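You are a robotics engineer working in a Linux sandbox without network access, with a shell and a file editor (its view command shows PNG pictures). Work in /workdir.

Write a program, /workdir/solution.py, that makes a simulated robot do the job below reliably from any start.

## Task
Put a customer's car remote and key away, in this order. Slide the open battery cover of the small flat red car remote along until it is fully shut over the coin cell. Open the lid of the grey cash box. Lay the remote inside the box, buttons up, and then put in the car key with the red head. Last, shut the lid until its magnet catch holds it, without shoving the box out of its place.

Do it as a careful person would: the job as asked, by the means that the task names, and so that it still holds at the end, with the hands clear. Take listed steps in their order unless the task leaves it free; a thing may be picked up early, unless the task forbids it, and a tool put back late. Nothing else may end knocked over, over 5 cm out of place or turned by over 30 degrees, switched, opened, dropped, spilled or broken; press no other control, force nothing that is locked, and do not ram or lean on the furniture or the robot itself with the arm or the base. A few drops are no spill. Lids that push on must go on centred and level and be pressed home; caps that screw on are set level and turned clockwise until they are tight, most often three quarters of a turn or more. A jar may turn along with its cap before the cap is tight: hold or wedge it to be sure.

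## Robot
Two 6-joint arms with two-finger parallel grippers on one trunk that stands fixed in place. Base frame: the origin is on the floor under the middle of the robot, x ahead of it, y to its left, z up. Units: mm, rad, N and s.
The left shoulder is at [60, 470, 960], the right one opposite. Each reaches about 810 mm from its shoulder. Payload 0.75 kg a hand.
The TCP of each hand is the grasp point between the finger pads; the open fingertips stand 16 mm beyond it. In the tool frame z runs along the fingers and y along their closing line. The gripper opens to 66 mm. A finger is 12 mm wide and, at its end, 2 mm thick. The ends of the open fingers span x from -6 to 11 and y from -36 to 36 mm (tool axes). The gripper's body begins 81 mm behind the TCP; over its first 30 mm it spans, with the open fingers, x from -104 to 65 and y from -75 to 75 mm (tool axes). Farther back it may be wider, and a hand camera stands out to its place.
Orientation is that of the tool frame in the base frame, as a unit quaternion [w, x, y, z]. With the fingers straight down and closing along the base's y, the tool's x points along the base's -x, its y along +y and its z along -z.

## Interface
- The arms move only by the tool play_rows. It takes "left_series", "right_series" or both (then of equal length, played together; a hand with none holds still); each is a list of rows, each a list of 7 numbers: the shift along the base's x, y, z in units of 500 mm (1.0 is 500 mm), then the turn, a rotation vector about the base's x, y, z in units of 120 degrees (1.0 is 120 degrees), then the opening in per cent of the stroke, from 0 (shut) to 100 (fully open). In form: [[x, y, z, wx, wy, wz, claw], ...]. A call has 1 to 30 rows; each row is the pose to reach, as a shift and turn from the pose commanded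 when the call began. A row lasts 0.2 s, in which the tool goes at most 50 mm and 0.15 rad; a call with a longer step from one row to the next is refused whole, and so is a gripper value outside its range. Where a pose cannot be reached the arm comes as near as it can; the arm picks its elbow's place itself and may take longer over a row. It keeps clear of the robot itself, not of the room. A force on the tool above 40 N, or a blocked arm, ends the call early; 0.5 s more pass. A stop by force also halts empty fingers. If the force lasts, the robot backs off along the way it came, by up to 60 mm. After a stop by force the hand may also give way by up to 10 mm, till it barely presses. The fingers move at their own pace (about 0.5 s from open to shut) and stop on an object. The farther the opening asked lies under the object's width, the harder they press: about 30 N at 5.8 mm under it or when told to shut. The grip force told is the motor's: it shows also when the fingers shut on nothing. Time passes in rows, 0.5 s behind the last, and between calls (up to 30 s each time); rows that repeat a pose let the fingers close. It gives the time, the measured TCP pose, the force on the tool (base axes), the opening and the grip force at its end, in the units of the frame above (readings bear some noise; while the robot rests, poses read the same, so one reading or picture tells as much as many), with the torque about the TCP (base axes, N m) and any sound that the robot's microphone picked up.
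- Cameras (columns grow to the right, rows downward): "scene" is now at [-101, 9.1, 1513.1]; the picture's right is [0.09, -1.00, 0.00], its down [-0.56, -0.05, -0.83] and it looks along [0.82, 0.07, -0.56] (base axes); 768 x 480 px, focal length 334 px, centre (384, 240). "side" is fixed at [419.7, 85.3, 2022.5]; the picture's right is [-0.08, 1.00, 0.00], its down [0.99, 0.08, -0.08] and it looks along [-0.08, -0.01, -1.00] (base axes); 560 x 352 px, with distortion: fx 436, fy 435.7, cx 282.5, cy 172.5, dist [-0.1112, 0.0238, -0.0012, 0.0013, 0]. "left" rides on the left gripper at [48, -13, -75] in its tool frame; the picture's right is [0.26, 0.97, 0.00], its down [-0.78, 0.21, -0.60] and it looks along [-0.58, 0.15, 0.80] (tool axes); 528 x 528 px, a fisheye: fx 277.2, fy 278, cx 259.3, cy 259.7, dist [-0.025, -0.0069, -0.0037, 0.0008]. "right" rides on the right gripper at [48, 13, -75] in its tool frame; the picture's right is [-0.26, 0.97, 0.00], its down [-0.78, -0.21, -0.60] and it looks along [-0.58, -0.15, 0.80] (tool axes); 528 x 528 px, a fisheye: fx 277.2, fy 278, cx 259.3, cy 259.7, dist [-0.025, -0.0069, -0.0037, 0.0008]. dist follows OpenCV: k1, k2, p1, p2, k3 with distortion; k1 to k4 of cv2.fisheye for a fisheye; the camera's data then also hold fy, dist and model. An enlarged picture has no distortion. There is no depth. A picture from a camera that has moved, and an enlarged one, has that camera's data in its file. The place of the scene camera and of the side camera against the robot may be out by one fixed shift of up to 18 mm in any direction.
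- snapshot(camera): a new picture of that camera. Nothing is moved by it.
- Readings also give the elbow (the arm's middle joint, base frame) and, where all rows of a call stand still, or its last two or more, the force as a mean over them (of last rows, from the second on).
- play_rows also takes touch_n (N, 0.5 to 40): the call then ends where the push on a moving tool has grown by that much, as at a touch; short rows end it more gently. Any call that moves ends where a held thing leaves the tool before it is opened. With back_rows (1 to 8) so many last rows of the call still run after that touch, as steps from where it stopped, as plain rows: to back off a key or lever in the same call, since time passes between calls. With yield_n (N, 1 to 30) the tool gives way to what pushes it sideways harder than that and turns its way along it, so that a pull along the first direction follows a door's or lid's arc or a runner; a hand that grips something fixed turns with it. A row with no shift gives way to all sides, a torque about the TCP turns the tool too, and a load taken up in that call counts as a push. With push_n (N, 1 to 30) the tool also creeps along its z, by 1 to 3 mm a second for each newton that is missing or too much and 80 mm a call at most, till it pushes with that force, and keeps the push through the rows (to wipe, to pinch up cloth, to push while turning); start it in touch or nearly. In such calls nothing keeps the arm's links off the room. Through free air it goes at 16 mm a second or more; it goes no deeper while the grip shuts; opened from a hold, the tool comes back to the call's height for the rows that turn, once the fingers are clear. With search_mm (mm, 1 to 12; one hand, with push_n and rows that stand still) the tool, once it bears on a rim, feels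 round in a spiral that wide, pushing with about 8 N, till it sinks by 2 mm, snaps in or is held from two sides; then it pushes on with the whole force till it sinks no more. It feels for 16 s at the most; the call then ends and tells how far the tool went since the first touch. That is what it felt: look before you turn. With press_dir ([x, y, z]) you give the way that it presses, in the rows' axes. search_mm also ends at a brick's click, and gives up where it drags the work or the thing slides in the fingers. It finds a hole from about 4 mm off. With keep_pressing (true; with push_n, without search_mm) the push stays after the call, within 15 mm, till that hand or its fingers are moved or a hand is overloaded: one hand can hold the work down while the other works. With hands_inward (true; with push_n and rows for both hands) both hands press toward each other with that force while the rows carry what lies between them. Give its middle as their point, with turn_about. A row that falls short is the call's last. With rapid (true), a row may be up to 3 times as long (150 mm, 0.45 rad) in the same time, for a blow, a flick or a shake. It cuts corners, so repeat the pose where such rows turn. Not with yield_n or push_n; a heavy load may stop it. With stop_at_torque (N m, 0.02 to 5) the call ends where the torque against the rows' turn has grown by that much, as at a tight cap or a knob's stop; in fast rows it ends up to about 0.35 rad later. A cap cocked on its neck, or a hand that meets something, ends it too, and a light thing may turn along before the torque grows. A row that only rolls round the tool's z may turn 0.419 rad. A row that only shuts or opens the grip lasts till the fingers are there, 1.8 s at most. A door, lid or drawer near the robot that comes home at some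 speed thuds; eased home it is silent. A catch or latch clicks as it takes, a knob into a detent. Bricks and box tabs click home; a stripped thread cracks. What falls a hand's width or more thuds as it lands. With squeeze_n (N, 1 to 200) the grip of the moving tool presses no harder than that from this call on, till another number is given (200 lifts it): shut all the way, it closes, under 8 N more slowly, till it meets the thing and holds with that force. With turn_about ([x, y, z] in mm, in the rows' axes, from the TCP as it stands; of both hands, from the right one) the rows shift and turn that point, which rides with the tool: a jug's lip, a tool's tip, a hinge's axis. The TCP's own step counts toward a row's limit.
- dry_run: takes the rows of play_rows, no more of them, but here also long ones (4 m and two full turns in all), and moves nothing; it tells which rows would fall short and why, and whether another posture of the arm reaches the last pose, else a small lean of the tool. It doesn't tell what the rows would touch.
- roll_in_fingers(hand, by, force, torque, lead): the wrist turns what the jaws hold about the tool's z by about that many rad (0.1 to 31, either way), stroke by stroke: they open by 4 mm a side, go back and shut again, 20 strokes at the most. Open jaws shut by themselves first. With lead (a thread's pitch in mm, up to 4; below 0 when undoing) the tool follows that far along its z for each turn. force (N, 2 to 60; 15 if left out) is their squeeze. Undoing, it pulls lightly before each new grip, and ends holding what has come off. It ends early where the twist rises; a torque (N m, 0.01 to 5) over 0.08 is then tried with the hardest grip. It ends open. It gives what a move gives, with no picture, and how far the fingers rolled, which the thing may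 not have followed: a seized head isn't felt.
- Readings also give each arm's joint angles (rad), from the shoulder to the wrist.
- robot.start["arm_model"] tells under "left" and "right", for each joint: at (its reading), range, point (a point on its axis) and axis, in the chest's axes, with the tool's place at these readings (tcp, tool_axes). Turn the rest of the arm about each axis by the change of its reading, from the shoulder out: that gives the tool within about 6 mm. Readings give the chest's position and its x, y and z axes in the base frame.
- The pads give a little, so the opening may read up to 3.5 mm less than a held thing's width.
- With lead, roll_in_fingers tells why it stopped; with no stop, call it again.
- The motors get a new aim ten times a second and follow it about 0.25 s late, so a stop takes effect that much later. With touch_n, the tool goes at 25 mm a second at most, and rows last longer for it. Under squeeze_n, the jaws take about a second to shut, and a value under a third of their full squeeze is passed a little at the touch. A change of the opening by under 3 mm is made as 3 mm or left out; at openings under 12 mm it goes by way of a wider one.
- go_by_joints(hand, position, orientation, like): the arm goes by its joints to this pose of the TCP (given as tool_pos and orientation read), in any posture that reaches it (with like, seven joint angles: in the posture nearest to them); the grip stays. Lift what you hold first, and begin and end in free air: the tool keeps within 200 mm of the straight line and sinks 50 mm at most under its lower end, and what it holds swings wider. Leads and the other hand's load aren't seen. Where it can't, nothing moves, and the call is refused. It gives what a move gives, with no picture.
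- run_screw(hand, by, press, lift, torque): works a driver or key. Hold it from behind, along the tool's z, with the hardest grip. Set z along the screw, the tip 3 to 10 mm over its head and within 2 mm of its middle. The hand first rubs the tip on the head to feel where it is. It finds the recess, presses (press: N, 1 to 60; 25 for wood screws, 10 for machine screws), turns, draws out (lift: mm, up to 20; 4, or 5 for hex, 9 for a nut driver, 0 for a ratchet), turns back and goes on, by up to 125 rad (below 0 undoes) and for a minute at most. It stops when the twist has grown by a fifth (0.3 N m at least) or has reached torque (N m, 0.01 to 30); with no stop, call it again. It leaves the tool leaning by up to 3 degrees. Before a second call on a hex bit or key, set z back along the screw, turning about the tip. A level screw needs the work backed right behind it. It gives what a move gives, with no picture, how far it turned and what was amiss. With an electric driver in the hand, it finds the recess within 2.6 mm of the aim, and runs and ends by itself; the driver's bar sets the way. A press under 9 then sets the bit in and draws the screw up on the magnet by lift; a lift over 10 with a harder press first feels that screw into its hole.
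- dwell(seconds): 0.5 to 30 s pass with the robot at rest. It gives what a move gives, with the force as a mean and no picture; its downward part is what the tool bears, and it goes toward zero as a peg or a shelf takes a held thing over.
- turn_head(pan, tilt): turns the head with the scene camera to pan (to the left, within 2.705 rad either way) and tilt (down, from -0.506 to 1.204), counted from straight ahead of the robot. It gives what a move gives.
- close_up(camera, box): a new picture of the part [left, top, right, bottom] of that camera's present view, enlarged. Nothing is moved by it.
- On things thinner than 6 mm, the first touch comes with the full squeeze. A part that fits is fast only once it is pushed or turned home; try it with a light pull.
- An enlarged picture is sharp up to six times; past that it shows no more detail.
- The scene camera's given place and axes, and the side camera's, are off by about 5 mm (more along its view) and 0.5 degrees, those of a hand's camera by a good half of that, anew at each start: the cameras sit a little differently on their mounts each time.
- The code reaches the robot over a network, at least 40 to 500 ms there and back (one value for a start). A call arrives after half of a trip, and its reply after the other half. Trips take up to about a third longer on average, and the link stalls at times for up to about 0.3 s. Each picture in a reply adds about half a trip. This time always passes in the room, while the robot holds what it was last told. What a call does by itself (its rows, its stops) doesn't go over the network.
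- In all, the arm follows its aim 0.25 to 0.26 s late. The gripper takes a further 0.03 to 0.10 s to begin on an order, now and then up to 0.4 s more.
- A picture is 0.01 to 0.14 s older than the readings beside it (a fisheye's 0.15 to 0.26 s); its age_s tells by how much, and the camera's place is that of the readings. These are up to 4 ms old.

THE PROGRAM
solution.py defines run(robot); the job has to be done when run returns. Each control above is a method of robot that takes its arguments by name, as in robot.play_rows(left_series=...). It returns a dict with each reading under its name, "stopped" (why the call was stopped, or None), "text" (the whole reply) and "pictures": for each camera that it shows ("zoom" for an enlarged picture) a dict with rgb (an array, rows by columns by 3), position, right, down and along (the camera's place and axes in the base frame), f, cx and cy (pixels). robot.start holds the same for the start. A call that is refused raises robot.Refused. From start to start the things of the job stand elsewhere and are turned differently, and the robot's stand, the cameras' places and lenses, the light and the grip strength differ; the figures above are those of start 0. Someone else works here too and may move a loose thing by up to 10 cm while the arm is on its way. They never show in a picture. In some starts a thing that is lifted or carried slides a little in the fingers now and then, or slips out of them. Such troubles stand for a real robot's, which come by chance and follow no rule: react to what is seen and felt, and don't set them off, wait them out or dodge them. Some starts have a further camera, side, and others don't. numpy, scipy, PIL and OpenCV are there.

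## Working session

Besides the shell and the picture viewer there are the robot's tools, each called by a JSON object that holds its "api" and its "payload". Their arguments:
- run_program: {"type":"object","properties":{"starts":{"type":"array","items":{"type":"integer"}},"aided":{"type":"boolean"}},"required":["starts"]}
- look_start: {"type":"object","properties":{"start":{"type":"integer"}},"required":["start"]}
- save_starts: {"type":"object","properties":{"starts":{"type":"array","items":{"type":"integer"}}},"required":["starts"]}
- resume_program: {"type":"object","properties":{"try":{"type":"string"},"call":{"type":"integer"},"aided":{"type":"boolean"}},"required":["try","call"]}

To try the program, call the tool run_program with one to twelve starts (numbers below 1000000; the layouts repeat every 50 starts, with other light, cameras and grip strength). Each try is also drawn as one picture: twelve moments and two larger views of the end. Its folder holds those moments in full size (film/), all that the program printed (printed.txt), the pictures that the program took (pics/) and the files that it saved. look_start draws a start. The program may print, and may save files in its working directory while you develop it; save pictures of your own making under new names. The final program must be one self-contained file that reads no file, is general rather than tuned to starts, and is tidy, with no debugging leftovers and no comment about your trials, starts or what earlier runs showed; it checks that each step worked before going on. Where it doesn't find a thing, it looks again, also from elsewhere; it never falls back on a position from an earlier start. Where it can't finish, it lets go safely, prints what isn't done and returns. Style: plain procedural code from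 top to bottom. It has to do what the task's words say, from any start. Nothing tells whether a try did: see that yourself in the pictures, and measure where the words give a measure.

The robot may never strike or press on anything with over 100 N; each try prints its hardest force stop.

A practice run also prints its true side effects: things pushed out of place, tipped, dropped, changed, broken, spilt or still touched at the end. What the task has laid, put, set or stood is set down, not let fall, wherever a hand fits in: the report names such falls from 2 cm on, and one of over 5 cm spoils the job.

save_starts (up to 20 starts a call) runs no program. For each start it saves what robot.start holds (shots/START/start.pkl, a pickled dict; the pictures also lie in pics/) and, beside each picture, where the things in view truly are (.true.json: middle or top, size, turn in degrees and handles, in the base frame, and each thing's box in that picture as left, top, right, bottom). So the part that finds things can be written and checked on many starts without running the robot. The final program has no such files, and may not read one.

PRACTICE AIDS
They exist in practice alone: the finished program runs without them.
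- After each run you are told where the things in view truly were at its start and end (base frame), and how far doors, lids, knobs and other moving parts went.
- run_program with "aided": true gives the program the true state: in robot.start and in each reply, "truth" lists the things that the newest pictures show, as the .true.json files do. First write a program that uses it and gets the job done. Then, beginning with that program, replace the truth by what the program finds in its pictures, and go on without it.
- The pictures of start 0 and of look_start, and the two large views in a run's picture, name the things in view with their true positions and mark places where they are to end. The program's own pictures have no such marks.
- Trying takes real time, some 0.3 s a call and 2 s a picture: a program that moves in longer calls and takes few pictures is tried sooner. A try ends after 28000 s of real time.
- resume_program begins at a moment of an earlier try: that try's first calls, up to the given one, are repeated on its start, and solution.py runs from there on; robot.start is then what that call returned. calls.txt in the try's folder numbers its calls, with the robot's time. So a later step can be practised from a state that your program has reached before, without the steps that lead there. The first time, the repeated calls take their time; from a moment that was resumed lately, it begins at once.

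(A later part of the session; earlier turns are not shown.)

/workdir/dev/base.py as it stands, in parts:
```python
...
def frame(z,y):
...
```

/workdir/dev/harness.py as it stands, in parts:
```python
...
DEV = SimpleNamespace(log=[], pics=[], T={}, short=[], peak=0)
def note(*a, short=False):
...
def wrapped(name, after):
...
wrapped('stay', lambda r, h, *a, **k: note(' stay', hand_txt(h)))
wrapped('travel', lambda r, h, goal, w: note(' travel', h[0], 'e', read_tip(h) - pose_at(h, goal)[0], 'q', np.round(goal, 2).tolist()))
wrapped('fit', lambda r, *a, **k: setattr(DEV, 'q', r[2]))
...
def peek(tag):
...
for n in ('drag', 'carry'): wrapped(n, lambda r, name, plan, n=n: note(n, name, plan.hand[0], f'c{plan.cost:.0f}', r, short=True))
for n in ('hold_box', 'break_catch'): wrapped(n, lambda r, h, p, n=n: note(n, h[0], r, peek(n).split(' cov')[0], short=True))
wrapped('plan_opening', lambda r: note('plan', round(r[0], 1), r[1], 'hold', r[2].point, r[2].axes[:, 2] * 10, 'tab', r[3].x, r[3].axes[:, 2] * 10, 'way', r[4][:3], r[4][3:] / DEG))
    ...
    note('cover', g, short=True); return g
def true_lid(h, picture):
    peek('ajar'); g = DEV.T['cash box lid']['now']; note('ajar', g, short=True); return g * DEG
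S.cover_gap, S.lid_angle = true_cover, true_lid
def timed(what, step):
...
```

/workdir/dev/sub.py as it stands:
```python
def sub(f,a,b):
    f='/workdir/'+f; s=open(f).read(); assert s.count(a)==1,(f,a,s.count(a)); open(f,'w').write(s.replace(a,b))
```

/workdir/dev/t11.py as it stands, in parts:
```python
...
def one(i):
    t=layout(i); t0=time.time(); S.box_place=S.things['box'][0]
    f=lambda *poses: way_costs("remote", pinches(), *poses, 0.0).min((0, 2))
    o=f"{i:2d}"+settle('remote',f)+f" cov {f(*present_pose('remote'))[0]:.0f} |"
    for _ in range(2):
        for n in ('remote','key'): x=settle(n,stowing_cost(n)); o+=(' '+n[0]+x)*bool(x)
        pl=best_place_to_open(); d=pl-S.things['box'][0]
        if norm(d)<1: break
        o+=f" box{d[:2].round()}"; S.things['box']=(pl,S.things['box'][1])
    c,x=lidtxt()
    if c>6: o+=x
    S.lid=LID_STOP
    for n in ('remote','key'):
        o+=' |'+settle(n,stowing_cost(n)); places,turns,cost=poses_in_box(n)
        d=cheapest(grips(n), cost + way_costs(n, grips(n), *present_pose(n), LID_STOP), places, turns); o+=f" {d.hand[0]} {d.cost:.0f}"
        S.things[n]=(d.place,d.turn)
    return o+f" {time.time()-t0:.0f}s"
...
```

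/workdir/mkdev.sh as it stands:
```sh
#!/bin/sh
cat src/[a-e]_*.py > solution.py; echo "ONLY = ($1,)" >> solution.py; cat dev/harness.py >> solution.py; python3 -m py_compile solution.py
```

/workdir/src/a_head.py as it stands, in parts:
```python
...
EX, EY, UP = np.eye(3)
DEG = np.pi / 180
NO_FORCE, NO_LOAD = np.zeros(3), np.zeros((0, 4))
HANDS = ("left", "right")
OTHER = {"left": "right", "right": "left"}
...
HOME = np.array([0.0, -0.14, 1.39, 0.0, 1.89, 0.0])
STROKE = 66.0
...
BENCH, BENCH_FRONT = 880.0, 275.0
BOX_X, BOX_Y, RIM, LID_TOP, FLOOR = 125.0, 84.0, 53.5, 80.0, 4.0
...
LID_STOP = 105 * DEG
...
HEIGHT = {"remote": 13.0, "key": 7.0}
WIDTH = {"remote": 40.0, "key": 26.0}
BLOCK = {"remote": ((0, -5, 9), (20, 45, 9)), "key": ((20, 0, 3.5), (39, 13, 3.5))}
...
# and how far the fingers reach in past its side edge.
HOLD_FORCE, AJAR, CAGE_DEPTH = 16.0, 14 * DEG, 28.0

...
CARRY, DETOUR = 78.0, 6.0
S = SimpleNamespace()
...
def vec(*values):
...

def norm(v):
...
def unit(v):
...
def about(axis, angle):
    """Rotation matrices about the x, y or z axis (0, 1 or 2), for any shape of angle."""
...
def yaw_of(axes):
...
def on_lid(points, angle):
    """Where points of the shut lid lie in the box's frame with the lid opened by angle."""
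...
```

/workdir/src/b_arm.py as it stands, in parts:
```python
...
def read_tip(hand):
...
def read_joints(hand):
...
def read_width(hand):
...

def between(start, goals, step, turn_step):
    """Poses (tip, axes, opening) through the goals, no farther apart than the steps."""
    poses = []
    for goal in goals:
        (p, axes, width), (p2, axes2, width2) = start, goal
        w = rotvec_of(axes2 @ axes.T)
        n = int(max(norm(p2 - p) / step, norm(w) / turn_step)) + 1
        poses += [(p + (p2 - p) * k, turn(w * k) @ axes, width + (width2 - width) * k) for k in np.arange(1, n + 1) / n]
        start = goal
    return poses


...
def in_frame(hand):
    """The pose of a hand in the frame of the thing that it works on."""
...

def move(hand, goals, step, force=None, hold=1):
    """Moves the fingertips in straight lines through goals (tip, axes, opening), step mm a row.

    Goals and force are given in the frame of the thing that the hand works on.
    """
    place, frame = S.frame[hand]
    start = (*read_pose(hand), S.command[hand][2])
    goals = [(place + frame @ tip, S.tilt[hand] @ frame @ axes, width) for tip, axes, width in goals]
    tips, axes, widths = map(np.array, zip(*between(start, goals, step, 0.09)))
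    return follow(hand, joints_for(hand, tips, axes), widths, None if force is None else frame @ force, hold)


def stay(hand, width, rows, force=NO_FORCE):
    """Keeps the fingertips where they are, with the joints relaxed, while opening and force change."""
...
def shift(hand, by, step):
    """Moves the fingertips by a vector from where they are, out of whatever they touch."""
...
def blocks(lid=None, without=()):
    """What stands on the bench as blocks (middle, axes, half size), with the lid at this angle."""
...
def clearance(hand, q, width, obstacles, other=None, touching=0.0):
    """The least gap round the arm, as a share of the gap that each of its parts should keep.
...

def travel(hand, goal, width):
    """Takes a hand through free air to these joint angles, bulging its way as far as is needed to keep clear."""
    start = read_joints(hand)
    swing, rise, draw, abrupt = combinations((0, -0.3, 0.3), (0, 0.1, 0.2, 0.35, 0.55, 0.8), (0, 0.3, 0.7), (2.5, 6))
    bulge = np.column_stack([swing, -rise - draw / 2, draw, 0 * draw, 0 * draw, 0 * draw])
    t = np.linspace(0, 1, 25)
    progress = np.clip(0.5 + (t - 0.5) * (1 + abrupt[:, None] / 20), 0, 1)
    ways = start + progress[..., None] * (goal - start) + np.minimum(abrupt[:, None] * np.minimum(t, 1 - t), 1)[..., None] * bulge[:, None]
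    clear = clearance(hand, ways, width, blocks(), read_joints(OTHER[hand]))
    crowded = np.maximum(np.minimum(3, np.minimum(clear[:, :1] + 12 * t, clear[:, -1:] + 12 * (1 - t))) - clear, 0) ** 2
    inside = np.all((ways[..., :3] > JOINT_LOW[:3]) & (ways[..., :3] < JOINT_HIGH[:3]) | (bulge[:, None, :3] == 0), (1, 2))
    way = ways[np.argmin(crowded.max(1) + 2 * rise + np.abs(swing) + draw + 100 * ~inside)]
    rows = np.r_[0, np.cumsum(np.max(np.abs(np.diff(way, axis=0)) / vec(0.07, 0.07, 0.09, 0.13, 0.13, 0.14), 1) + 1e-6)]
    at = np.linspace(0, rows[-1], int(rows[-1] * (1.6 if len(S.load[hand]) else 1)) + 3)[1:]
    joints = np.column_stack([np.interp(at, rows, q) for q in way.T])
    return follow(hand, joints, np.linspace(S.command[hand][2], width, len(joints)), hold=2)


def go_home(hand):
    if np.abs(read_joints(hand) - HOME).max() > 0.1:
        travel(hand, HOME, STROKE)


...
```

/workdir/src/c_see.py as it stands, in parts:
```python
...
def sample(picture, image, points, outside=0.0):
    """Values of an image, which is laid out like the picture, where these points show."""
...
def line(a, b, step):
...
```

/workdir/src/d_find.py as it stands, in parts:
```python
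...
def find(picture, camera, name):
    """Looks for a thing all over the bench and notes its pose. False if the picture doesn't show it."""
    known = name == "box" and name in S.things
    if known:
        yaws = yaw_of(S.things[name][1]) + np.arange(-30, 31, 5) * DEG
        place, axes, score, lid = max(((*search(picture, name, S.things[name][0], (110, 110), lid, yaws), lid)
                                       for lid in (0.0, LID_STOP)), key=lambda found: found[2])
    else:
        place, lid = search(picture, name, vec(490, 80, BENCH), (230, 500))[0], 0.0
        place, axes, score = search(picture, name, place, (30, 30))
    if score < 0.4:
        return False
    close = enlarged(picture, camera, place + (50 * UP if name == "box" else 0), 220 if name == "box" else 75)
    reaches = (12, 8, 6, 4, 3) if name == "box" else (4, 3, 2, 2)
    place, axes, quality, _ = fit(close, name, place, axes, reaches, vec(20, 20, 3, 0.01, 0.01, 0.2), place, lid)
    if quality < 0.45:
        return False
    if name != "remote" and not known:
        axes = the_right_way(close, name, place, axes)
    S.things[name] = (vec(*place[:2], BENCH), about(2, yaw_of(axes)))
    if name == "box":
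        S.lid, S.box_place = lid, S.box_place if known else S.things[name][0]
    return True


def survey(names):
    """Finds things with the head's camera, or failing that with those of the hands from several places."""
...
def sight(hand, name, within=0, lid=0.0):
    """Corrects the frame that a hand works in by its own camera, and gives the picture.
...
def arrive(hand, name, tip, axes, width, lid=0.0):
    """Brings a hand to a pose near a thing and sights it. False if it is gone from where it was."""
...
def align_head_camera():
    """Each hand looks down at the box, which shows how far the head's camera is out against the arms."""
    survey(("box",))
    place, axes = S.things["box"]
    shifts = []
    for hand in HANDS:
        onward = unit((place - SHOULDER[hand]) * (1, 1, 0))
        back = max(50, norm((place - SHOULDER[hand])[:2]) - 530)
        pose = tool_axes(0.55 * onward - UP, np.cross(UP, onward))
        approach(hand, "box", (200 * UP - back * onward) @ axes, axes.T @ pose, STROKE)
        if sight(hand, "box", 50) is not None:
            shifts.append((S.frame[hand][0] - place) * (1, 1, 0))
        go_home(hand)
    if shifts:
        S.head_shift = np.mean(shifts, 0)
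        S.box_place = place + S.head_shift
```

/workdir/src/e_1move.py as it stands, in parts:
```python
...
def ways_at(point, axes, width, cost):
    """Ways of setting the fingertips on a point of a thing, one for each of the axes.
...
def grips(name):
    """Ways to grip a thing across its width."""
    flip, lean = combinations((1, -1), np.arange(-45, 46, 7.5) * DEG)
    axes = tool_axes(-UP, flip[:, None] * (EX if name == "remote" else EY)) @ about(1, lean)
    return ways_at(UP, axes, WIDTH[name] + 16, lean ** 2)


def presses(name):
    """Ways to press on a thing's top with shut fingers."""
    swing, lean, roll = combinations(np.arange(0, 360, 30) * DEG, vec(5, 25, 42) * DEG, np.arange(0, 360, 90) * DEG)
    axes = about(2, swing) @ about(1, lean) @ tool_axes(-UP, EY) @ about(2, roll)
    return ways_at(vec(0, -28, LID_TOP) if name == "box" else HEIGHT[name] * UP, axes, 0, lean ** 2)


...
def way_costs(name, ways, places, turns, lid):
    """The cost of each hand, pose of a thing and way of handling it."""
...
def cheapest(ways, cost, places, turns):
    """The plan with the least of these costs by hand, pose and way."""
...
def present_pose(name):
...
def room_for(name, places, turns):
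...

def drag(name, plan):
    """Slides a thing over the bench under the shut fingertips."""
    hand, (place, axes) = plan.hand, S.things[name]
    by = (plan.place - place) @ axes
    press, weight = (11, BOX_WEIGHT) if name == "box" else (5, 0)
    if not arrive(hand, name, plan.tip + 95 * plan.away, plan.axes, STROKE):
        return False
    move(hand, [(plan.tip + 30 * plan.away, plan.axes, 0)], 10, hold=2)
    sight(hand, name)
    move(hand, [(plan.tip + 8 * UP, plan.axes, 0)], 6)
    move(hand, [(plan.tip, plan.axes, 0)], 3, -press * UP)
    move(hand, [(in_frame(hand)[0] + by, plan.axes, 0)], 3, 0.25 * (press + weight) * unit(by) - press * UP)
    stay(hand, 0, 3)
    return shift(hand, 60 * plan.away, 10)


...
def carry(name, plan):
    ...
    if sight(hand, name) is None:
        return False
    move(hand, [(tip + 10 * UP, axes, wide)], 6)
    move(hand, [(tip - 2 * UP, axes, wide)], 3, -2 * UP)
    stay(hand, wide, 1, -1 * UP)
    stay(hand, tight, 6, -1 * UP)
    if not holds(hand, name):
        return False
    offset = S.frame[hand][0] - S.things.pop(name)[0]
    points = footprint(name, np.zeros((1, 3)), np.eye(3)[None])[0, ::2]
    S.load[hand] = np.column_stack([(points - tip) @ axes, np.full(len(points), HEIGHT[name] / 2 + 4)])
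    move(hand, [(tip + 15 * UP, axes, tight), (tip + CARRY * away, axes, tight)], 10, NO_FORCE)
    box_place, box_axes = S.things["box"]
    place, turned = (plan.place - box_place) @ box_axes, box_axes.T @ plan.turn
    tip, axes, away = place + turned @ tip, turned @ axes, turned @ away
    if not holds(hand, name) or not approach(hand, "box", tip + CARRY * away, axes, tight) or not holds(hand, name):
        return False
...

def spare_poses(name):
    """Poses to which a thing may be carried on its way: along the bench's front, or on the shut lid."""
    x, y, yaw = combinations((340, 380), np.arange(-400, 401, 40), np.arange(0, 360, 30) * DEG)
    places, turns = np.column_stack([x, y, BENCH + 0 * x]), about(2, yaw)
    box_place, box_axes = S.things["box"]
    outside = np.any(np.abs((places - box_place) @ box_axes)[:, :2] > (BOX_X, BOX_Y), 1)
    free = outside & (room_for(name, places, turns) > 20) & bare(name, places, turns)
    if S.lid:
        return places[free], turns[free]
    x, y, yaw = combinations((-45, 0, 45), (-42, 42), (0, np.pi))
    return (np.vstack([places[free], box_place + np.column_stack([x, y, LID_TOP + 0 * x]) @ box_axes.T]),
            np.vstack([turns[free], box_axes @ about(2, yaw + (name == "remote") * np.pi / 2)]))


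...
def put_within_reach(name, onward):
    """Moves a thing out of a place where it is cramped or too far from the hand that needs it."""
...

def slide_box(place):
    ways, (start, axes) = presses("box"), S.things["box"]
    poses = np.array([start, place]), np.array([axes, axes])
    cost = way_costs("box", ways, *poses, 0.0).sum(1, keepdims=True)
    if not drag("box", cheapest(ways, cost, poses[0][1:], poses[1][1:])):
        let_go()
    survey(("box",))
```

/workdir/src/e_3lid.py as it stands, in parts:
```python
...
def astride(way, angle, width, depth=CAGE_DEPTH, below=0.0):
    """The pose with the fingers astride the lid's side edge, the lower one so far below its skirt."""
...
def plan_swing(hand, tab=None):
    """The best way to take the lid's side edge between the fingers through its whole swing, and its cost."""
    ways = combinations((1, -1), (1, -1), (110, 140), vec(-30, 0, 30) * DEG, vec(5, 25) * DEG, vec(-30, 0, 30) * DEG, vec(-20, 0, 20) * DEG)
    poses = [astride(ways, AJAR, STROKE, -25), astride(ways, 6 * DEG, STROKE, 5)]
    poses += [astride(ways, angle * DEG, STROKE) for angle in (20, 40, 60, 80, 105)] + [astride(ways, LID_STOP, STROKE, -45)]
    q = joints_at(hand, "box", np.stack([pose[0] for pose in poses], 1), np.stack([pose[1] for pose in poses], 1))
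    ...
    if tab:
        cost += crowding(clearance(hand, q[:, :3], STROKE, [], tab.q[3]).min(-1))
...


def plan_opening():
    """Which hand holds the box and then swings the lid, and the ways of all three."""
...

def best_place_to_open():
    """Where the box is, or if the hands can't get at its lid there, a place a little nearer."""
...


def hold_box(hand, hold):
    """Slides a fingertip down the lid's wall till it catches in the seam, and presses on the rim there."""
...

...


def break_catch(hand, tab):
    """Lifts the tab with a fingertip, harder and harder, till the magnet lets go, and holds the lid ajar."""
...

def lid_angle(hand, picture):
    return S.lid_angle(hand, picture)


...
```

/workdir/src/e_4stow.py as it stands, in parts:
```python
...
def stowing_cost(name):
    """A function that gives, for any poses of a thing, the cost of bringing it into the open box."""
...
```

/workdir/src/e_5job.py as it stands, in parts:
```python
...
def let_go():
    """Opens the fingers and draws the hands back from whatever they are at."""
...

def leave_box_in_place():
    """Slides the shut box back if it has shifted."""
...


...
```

```bash
cd /workdir; python3 - <<'E'
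exec(open('dev/sub.py').read())
sub('src/a_head.py','WIDTH = {"remote": 40.0, "key": 26.0}','WIDTH = {"remote": 40.0, "key": 26.0, "box": 9.0}')
sub('src/d_find.py','''        S.lid, S.box_place = lid, S.box_place if known else S.things[name][0]''','''        S.lid = lid''')
sub('src/d_find.py','''    if shifts:
        S.head_shift = np.mean(shifts, 0)
        S.box_place = place + S.head_shift''','''    if shifts:
        S.head_shift = np.mean(shifts, 0)
    S.box_home = (place + S.head_shift, axes)''')
s=open('src/e_1move.py').read()
s=s.replace('''    """Ways to grip a thing across its width."""''','''    """Ways to grip a thing across its width, or the box by the handle on its lid."""''')
s=s.replace('''    return ways_at(UP, axes, WIDTH[name] + 16, lean ** 2)''','''    return ways_at((1 + LID_TOP * (name == "box")) * UP, axes, WIDTH[name] + 16, lean ** 2)''')
s=s.replace('''ways_at(vec(0, -28, LID_TOP) if name == "box" else HEIGHT[name] * UP, axes, 0, lean ** 2)''','''ways_at(vec(0, -55, LID_TOP) if name == "box" else HEIGHT[name] * UP, axes, 0, lean ** 2)''')
a=s.index('def drag('); b=s.index('def spare_poses')
s=s[:a]+'''def press_on(name, plan, force):
    hand = plan.hand
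    if not arrive(hand, name, plan.tip + 95 * plan.away, plan.axes, STROKE):
        return False
    move(hand, [(plan.tip + 30 * plan.away, plan.axes, 0)], 10, hold=2)
    sight(hand, name)
    move(hand, [(plan.tip + 8 * UP, plan.axes, 0)], 6)
    return move(hand, [(plan.tip - 2 * UP, plan.axes, 0)], 3, -force * UP)


def drag(name, plan):
    """Slides a thing over the bench under the shut fingertips."""
    hand, (place, axes) = plan.hand, S.things[name]
    by = (plan.place - place) @ axes
    if not press_on(name, plan, 5):
        return False
    move(hand, [(in_frame(hand)[0] + by, plan.axes, 0)], 3, 1.3 * unit(by) - 5 * UP)
    stay(hand, 0, 3)
    return shift(hand, 60 * plan.away, 10)


def holds(hand, name):
    return abs(read_width(hand) - WIDTH[name] + 1) < 5


def take_hold(name, plan):
    """Lowers the fingertips round a thing till they touch down, and grips it."""
    hand, tip, axes, away = plan.hand, plan.tip, plan.axes, plan.away
    wide = min(WIDTH[name] + 22, STROKE)
    if not arrive(hand, name, tip + 95 * away, axes, STROKE):
        return False
    move(hand, [(tip + 35 * away, axes, wide)], 12)
    if sight(hand, name) is None and name != "box":
        return False
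    move(hand, [(tip + 10 * UP, axes, wide)], 6)
    move(hand, [(tip - 3 * UP, axes, wide)], 3, -2 * UP)
    stay(hand, wide, 1, -1 * UP)
    stay(hand, max(WIDTH[name] - 10, 0), 6, -1 * UP)
    return holds(hand, name)


def move_box(place, axes):
    """Takes some of the shut box's weight by its handle, and slides it to a pose."""
    ways, (start, start_axes) = grips("box"), S.things["box"]
    cost = way_costs("box", ways, np.array([start, place]), np.array([start_axes, axes]), 0.0).sum(1, keepdims=True)
    plan = cheapest(ways, cost, place[None], axes[None])
    hand, by, turned = plan.hand, (place - start) @ start_axes, start_axes.T @ axes
    if take_hold("box", plan):
        tip, tool = in_frame(hand)
        goal = aim = by + turned @ tip
        for _ in range(3):
            move(hand, [(aim, turned @ tool, 0)], 3, 5 * UP + 2.5 * unit(goal - in_frame(hand)[0]), turn_step=0.03)
            missed = (goal - in_frame(hand)[0]) * (1, 1, 0)
            if norm(missed) < 3:
                break
            aim = aim + 0.7 * missed
        stay(hand, 0, 2)
    let_go()
    survey(("box",))


def carry(name, plan):
    """Picks a thing up, carries it and sets it down by touch. True if it is then seen in its new place."""
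    hand, tip, axes, away = plan.hand, plan.tip, plan.axes, plan.away
    if not take_hold(name, plan):
        return False
    tight = S.command[hand][2]
'''+s[s.index('    offset = S.frame[hand][0] - S.things.pop'):b]+s[b:]
a=s.index('def slide_box'); s=s[:a].rstrip()+'\n\n\n'
open('src/e_1move.py','w').write(s)
sub('src/b_arm.py','def move(hand, goals, step, force=None, hold=1):','def move(hand, goals, step, force=None, hold=1, turn_step=0.09):')
sub('src/b_arm.py','between(start, goals, step, 0.09)','between(start, goals, step, turn_step)')
sub('src/b_arm.py','''def travel(hand, goal, width):''','''def travel(hand, goal, width, obstacles=None):''')
sub('src/b_arm.py','clearance(hand, ways, width, blocks(), read','clearance(hand, ways, width, obstacles or blocks(), read')
sub('src/b_arm.py','''    if np.abs(read_joints(hand) - HOME).max() > 0.1:
        travel(hand, HOME, STROKE)''','''    """Takes a hand out of the way, clear of the lid whether that is open or shut."""
    if np.abs(read_joints(hand) - HOME).max() > 0.1:
        travel(hand, HOME, STROKE, blocks() + blocks(0.0 if S.lid else None))''')
s=open('src/e_3lid.py').read()
a=s.index('def best_place_to_open'); b=s.index('def hold_box')
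s=s[:a]+'''def better_box_pose():
    """If the hands can't get at the lid, a pose near the box's own place in which they can. Else None."""
    present, (home, home_axes) = S.things["box"], S.box_home
    best, least = None, plan_opening()[0] - DETOUR / 2
    if least < DETOUR:
        return None
    for (far, way), yaw in itertools.product(((0, 0), (30, -50), (30, 0), (30, 50)), (0, 12, -12, 24, -24)):
        S.things["box"] = (home - far * about(2, way * DEG)[:, 0], about(2, yaw * DEG) @ home_axes)
        if all(room_for(name, *present_pose(name))[0] > 6 for name in BLOCK):
            cost = plan_opening()[0] + 0.03 * far + 0.03 * abs(yaw)
            if cost < least:
                best, least = S.things["box"], cost
    S.things["box"] = present
    return best


'''+s[b:]
a=s.index('def lid_angle'); 
s=s[:a]+'''def seen_ajar(picture):
    """The lid's angle if the picture shows a dark gap under it, else 0."""
    if picture is None:
        return 0.0
    place, axes = picture["pose"]
    side = np.sign((picture["position"] - place) @ axes[:, 0])
    edge = np.vstack([line(vec(side * BOX_X, -70, RIM), vec(side * BOX_X, 0, RIM), 3)[0]])
    gap, skirt = (place + on_lid(edge + z * UP, share * picture["lid"]) @ axes.T for z, share in ((0, 0.6), (8, 1)))
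    clear = np.minimum(*(sample(picture, picture["clear"], points) for points in (gap, skirt))) > 0.9
    darker = sample(picture, picture["light"], skirt) - sample(picture, picture["light"], gap)
    return picture["lid"] if clear.sum() < 4 or np.median(darker[clear]) > 0.1 else 0.0


def swing_lid(hand, way, start, end):
    """Swings the lid between the fingers, which close in on it while it is upright."""
    widths = ((30 * DEG, 60 * DEG), (STROKE, 46))
    return move(hand, [astride(way, a, np.interp(a, *widths)) for a in np.linspace(start, end, 12)], 8, NO_FORCE)


def open_lid():
    """One hand holds the box down and the other frees the lid; then the first swings it open."""
    survey(("box", "remote", "key"))
    if S.lid:
        return True
    for _ in range(3):
        for name in ("remote", "key"):
            put_within_reach(name, stowing_cost(name))
        pose = better_box_pose()
        if pose is None:
            break
        move_box(*pose)
    _, hand, hold, tab, way = plan_opening()
    lifter, angle = OTHER[hand], 0.0
    if not hold_box(hand, hold):
        return False
    if break_catch(lifter, tab):
        stay(hand, 0, 3)
        shift(hand, 25 * hold.out + 30 * UP, 8)
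        S.lid = AJAR
        tip, axes, _ = astride(way, AJAR, STROKE, -50)
        if arrive(hand, "box", tip + 50 * UP, axes, STROKE, AJAR):
            move(hand, [astride(way, AJAR, STROKE, -28, 7)], 12)
            angle = seen_ajar(sight(hand, "box", 0, AJAR))
    if angle < 9 * DEG:
        if read_tip(lifter)[2] < BENCH + 150:
            shift(lifter, min(0, 50 - (in_frame(lifter)[0] - tab.offset)[2]) * UP, 3)
        S.lid = 0.0
        return False
    move(hand, [astride(way, angle, STROKE, -10, 7), astride(way, angle, STROKE, below=7)], 5, NO_FORCE)
    move(hand, [astride(way, angle + 5 * DEG, STROKE)], 4, 3 * UP)
    shift(lifter, -50 * tab.axes[:, 2], 10)
    swing_lid(hand, way, angle + 5 * DEG, 100 * DEG)
    move(hand, [astride(way, LID_STOP, STROKE, below=18)], 5, NO_FORCE)
    move(hand, [astride(way, LID_STOP, STROKE, -50, 18)], 10, NO_FORCE)
    S.lid = LID_STOP
    shift(lifter, 60 * UP, 20)
    survey(("box",))
    return S.lid > 0


def shut_lid():
    """Swings the lid down on a finger till that rests on the rim, and draws the finger out for the catch to take it."""
    survey(("box",))
    if S.lid:
        (way, _), hand = min(((plan_swing(hand), hand) for hand in HANDS), key=lambda plan: plan[0][1])
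        tip, axes, _ = astride(way, LID_STOP, STROKE, -50, 18)
        if not arrive(hand, "box", tip + 70 * UP, axes, STROKE, LID_STOP):
            return False
        move(hand, [(tip, axes, STROKE)], 12)
        sight(hand, "box", 0, LID_STOP)
        move(hand, [astride(way, LID_STOP, STROKE, -20, 18), astride(way, LID_STOP, STROKE, below=18)], 8)
        swing_lid(hand, way, 98 * DEG, 16 * DEG)
        S.heard = ""
        move(hand, [astride(way, 10 * DEG, STROKE, below=14)], 3, NO_FORCE)
        (tip, axes), out = in_frame(hand), way[0] * EX
        move(hand, [(tip + 8 * UP, axes, STROKE)], 2, 2 * UP)
        tip = in_frame(hand)[0]
        move(hand, [(tip + 25 * out - 6 * UP, axes, STROKE), (tip + 85 * out - 6 * UP, axes, STROKE)], 4, UP)
        survey(("box",))
        if S.lid or "click" in S.heard:
            return not S.lid
    pose = present_pose("box")
    plan = cheapest(presses("box"), way_costs("box", presses("box"), *pose, 0.0), *pose)
    pressed = press_on("box", plan, 14)
    let_go()
    return pressed


'''
s=s.replace('''poses = [astride(ways, AJAR, STROKE, -25), astride(ways, 6 * DEG, STROKE, 5)]''','''poses = [astride(ways, 6 * DEG, STROKE, -50), astride(ways, 6 * DEG, STROKE, 5)]''')
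s=s.replace('''[astride(ways, LID_STOP, STROKE, -45)]''','''[astride(ways, LID_STOP, STROKE, -50)]
    poses += [(poses[-1][0] + 70 * UP, poses[-1][1])]''')
s=s.replace("edge = np.vstack([line(vec(side * BOX_X, -70, RIM), vec(side * BOX_X, 0, RIM), 3)[0]])","edge = line(vec(side * BOX_X, -70, RIM), vec(side * BOX_X, 0, RIM), 3)[0]")
open('src/e_3lid.py','w').write(s)
sub('src/a_head.py','16.0, 14 * DEG, 28.0','16.0, 14 * DEG, 30.0')
s=open('src/e_5job.py').read()
a=s.index('def leave_box'); b=s.index('STEPS =')
s=s[:a]+'''def box_in_place():
    (place, axes), (home, home_axes) = S.things["box"], S.box_home
    return norm(place - home) < 9 and abs(yaw_of(home_axes.T @ axes)) < 4 * DEG


def leave_box_in_place():
    """Slides the shut box back if it has shifted."""
    survey(("box",))
    if not box_in_place():
        move_box(*S.box_home)
    return box_in_place()


'''+s[b:]
open('src/e_5job.py','w').write(s)
sub('dev/harness.py',"lambda r, h, goal, w: note","lambda r, h, goal, *w: note")
sub('dev/harness.py','''def true_lid(h, picture):
    peek('ajar'); g = DEV.T['cash box lid']['now']; note('ajar', g, short=True); return g * DEG
S.cover_gap, S.lid_angle = true_cover, true_lid''','''wrapped('seen_ajar', lambda r, p: note('ajar', round(r / DEG), peek('ajar').split(' piv')[0], short=True))
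wrapped('move_box', lambda r, p, a: note('move_box off', (S.things['box'][0] - p)[:2], round(yaw_of(a.T @ S.things['box'][1]) / DEG, 1), short=True))
S.cover_gap = true_cover''')
sub('dev/harness.py',"r, peek(n).split(' cov')[0], short","r, peek(n).split(' piv')[0], short")
s=open('dev/t11.py').read()
s=s.replace("S.box_place=S.things['box'][0]","S.box_home=S.things['box']").replace("""        pl=best_place_to_open(); d=pl-S.things['box'][0]
        if norm(d)<1: break
        o+=f" box{d[:2].round()}"; S.things['box']=(pl,S.things['box'][1])""","""        pl=better_box_pose()
        if pl is None: break
        o+=f" box{(pl[0]-S.box_home[0])[:2].round()}{yaw_of(S.box_home[1].T@pl[1])/DEG:.0f}"; S.things['box']=pl""")
open('dev/t11.py','w').write(s)
E
sh mkdev.sh 1,4,5; export OMP_NUM_THREADS=1; time python3 dev/t11.py 5 10 13 18 19 22 23 27 29 31 49
```

```text
 5 cov 0 | r carryR(340,-120) carryL(340,240) box[0. 0.]24 | l 1 | l 1 28s
10 cov 0 | | r 1 | l 4 8s
13 cov 0 | r carryR(340,-160) box[0. 0.]24 | r 6 | l 1 27s
18 cov 0 | r carryR(340,-80) | hold r -129 -36 l 34   5 tab  23 y 70 p12   5 sw -1   0 | l 1 | l 0 21s
19 cov 0 | r dragR(326,-101) box[-30.   0.]24 r dragR(326,-156) | r 4 | l 2 22s
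22 cov 1 | | r 4 | l 0 10s
23 cov 0 | box[-19. -23.]-24 | hold l  129 -35 l-26   3 tab -23 y-60 p12   2 sw  1   0 | r 3 | carryL(380,360) carryL(340,-160) r 2 26s
27 cov 0 | k dragL(522,287) box[-30.   0.]-12 | hold l  129 -35 l-17   3 tab -23 y-70 p12   3 sw  1   0 | r 3 | l 4 20s
29 cov 0 | r carryL(340,200) box[-30.   0.]12 | hold r -129 -35 l 26   3 tab  23 y 70 p12   3 sw -1   0 | l 2 | l 2 21s
31 cov 0 | r dragR(353,-122) box[-30.   0.]24 | hold r -129 -36 l 34   4 tab  23 y 60 p12   2 sw -1   0 | l 4 | l 0 23s
49 cov 0 | box[-30.   0.]12 | hold r -129 -36 l 34   5 tab  23 y 70 p12   4 sw -1   0 | l 3 | l 0 33s
real	2m6.960s
user	3m44.697s
sys	0m11.734s
```

{"api": "run_program", "payload": {"starts": [34,31], "aided": true}}

```text
start 34: the program ran to its end; ended at 245 s after 99 calls; force stops 0; side effects: cash box tipped; cash box was pushed out of place; picture: runs/041_start34/film.png
truly, at the start (base frame, mm): red car remote battery cover middle [421.0, -248.0, 894.0], slid to 24.0 (shut 0.0, open 24.0); cash box lid middle [456.0, -15.0, 956.0], turned to -0.0 degrees (shut 0.0, open 105.0); red car remote middle [420.0, -249.0, 886.0], turned 127.0 degrees; car key middle [426.0, 224.0, 883.0], turned -4.0 degrees; blister pack middle [451.0, 509.0, 884.0], turned -91.0 degrees; blister pack middle [450.0, 419.0, 884.0], turned -87.0 degrees; blister pack middle [451.0, 329.0, 884.0], turned -88.0 degrees; coin cell middle [402.0, -262.0, 890.0], turned 127.0 degrees; red car remote unlock button middle [434.0, -227.0, 896.0], slid to -0.0 (shut 0.0, open 2.0); red car remote lock button middle [445.0, -242.0, 896.0], slid to -0.0 (shut 0.0, open 2.0); cash box middle [456.0, -13.0, 906.0], turned 3.0 degrees; access card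 middle [497.0, -368.0, 883.0], turned -91.0 degrees; key record middle [450.0, 780.0, 880.0], its own corners [[336.0, 648.0, 880.0], [545.0, 633.0, 880.0], [564.0, 912.0, 880.0], [355.0, 927.0, 880.0]], 100% lying open
truly, at the end (base frame, mm): red car remote battery cover middle [421.0, -248.0, 894.0], slid to 24.0 (shut 0.0, open 24.0); cash box lid middle [475.0, 413.0, 930.0], turned to 105.0 degrees (shut 0.0, open 105.0); red car remote middle [420.0, -249.0, 886.0], turned 127.0 degrees; cash box top [455.0, 231.0, 941.0], turned -6.0 degrees; car key middle [426.0, 224.0, 883.0], turned -4.0 degrees; blister pack middle [451.0, 509.0, 884.0], turned -91.0 degrees; blister pack middle [450.0, 419.0, 884.0], turned -87.0 degrees; access card middle [497.0, -472.0, 883.0], turned -91.0 degrees; blister pack middle [451.0, 329.0, 884.0], turned -88.0 degrees; cash box middle [457.0, 247.0, 956.0], turned -6.0 degrees; access card middle [497.0, -368.0, 883.0], turned -91.0 degrees; coin cell middle [402.0, -262.0, 890.0], turned 127.0 degrees; card tray middle [530.0, -420.0, 886.0], turned -90.0 degrees; red car remote lock button middle [445.0, -242.0, 896.0], slid to -0.0 (shut 0.0, open 2.0); red car remote unlock button middle [434.0, -227.0, 896.0], slid to -0.0 (shut 0.0, open 2.0); access card middle [563.0, -472.0, 883.0], turned -89.0 degrees
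truly, parts that move: red car remote battery cover slides from 0 (shut) to 24 (open) mm: 24 at the start, 24 to 24 on the way, 24 at the end; cash box lid turns from 0 (shut) to 105 (open) degrees: -0 at the start, -0 to 105 on the way, 105 at the end; red car remote unlock button slides from 0 (shut) to 2 (open) mm: -0 at the start, -0 to -0 on the way, -0 at the end; red car remote lock button slides from 0 (shut) to 2 (open) mm: -0 at the start, -0 to -0 on the way, -0 at the end; label printer print button slides from 0 (shut) to 2 (open) mm: -0 at the start, -0 to -0 on the way, -0 at the end; electronics bench cards drawer slides from 0 (shut) to 330 (open) mm: 0 at the start, 0 to 0 on the way, 0 at the end; heat sealer arm turns from 0 (shut) to 28 (open) degrees: -0 at the start, -0 to -0 on the way, -0 at the end; label printer lid turns from 0 (shut) to 100 (open) degrees: -0 at the start, -0 to -0 on the way, -0 at the end
Not done: shutting the box, leaving the box in its place (the box can't be seen).
52 hold_box l True lid -0.0; 75 break_catch r True lid 15.0; 88 ajar 17 lid 17.0; 128 == opening the box True; 177 == shutting the box False

start 31: the program ran to its end; ended at 256 s after 126 calls; force stops 1, the hardest at 40 N; side effects: none; picture: runs/041_start31/film.png
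truly, at the start (base frame, mm): red car remote battery cover middle [421.0, -81.0, 894.0], slid to 24.0 (shut 0.0, open 24.0); cash box lid middle [478.0, 97.0, 956.0], turned to -0.0 degrees (shut 0.0, open 105.0); red car remote middle [422.0, -82.0, 886.0], turned -112.0 degrees; car key middle [344.0, 342.0, 883.0], turned 114.0 degrees; blister pack middle [451.0, 429.0, 884.0], turned -88.0 degrees; blister pack middle [450.0, 519.0, 884.0], turned -87.0 degrees; blister pack middle [451.0, 609.0, 884.0], turned -91.0 degrees; access card middle [497.0, -372.0, 883.0], turned -91.0 degrees; battery pack middle [520.0, -620.0, 906.0], turned -82.0 degrees; card tray middle [530.0, -320.0, 886.0], turned -90.0 degrees; access card middle [563.0, -372.0, 883.0], turned -89.0 degrees; access card middle [497.0, -268.0, 883.0], turned -91.0 degrees; battery pack middle [510.0, -730.0, 906.0], turned -95.0 degrees; access card middle [563.0, -268.0, 883.0], turned -90.0 degrees
truly, at the end (base frame, mm): red car remote battery cover middle [361.0, 396.0, 894.0], slid to 23.9 (shut 0.0, open 24.0); cash box lid middle [436.0, 104.0, 956.0], turned to -0.0 degrees (shut 0.0, open 105.0); red car remote middle [361.0, 395.0, 886.0], turned -147.0 degrees; car key middle [344.0, 342.0, 883.0], turned 114.0 degrees; red car remote unlock button middle [340.0, 410.0, 896.0], slid to -0.0 (shut 0.0, open 2.0); red car remote lock button middle [356.0, 421.0, 896.0], slid to -0.0 (shut 0.0, open 2.0); coin cell middle [374.0, 375.0, 890.0], turned -147.0 degrees; blister pack middle [454.0, 431.0, 884.0], turned -87.0 degrees; blister pack middle [450.0, 519.0, 884.0], turned -87.0 degrees; blister pack middle [451.0, 609.0, 884.0], turned -91.0 degrees; access card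 middle [497.0, -372.0, 883.0], turned -91.0 degrees; battery pack middle [520.0, -620.0, 906.0], turned -82.0 degrees; card tray middle [530.0, -320.0, 886.0], turned -90.0 degrees; access card middle [563.0, -372.0, 883.0], turned -89.0 degrees; access card middle [497.0, -268.0, 883.0], turned -91.0 degrees
truly, parts that move: red car remote battery cover slides from 0 (shut) to 24 (open) mm: 24 at the start, 23.9 to 24 on the way, 23.9 at the end; cash box lid turns from 0 (shut) to 105 (open) degrees: -0 at the start, -0 to 0.1 on the way, -0 at the end; red car remote lock button slides from 0 (shut) to 2 (open) mm: -0 at the start, -0 to -0 on the way, -0 at the end; red car remote unlock button slides from 0 (shut) to 2 (open) mm: -0 at the start, -0 to -0 on the way, -0 at the end; label printer print button slides from 0 (shut) to 2 (open) mm: -0 at the start, -0 to -0 on the way, -0 at the end; electronics bench cards drawer slides from 0 (shut) to 330 (open) mm: 0 at the start, 0 to 0 on the way, 0 at the end; label printer lid turns from 0 (shut) to 100 (open) degrees: -0 at the start, -0 to -0 on the way, -0 at the end; heat sealer arm turns from 0 (shut) to 28 (open) degrees: -0 at the start, -0 to -0 on the way, -0 at the end
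Not done: opening the box, shutting the box, leaving the box in its place (five attempts failed).
50 drag remote r c4 True; 102 move_box off [-2.4 -1.5] -5.9; 123 hold_box r True lid -0.0; 145 STOP stopped in row 2 (left hand): the force on the tool passed its limit at 40 N (the readings; 146 break_catch l False lid 0.1; 148 == opening the box False; 218 carry remote l c3 True; 225 SHORT right row 1 (row 1: joint 5 at its end (1 is at the shoulder); short by 25.0 mm and 0.035 rad); 226 SHORT right row 1 (row 1: joint 5 at its end (1 is at the shoulder); short by 36.0 mm and 0.052 rad); 230 hold_box r False lid -0.0; 230 == opening the box False; 230 SHORT right row 1 (row 1: joint 5 at its end (1 is at the shoulder); short by 30.0 mm and 0.017 rad); 232 SHORT right row 1 (row 1: joint 5 at its end (1 is at the shoulder); short by 37.0 mm and 0.035 rad); 238 hold_box r False lid -0.0; 238 == opening the box False; 238 SHORT right row 1 (row 1: joint 5 at its end (1 is at the shoulder); short by 30.0 mm and 0.017 rad); 240 SHORT right row 1 (row 1: joint 5 at its end (1 is at the shoulder); short by 35.0 mm and 0.035 rad); 247 hold_box r False lid -0.0; 247 == opening the box False; 247 SHORT right row 1 (row 1: joint 5 at its end (1 is at the shoulder); short by 29.0 mm and 0.017 rad); 248 SHORT right row 1 (row 1: joint 5 at its end (1 is at the shoulder); short by 37.0 mm and 0.035 rad); 255 hold_box r False lid -0.0; 255 == opening the box False; 255 SHORT right row 1 (row 1: joint 5 at its end (1 is at the shoulder); short by 29.0 mm and 0.035 rad)
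```

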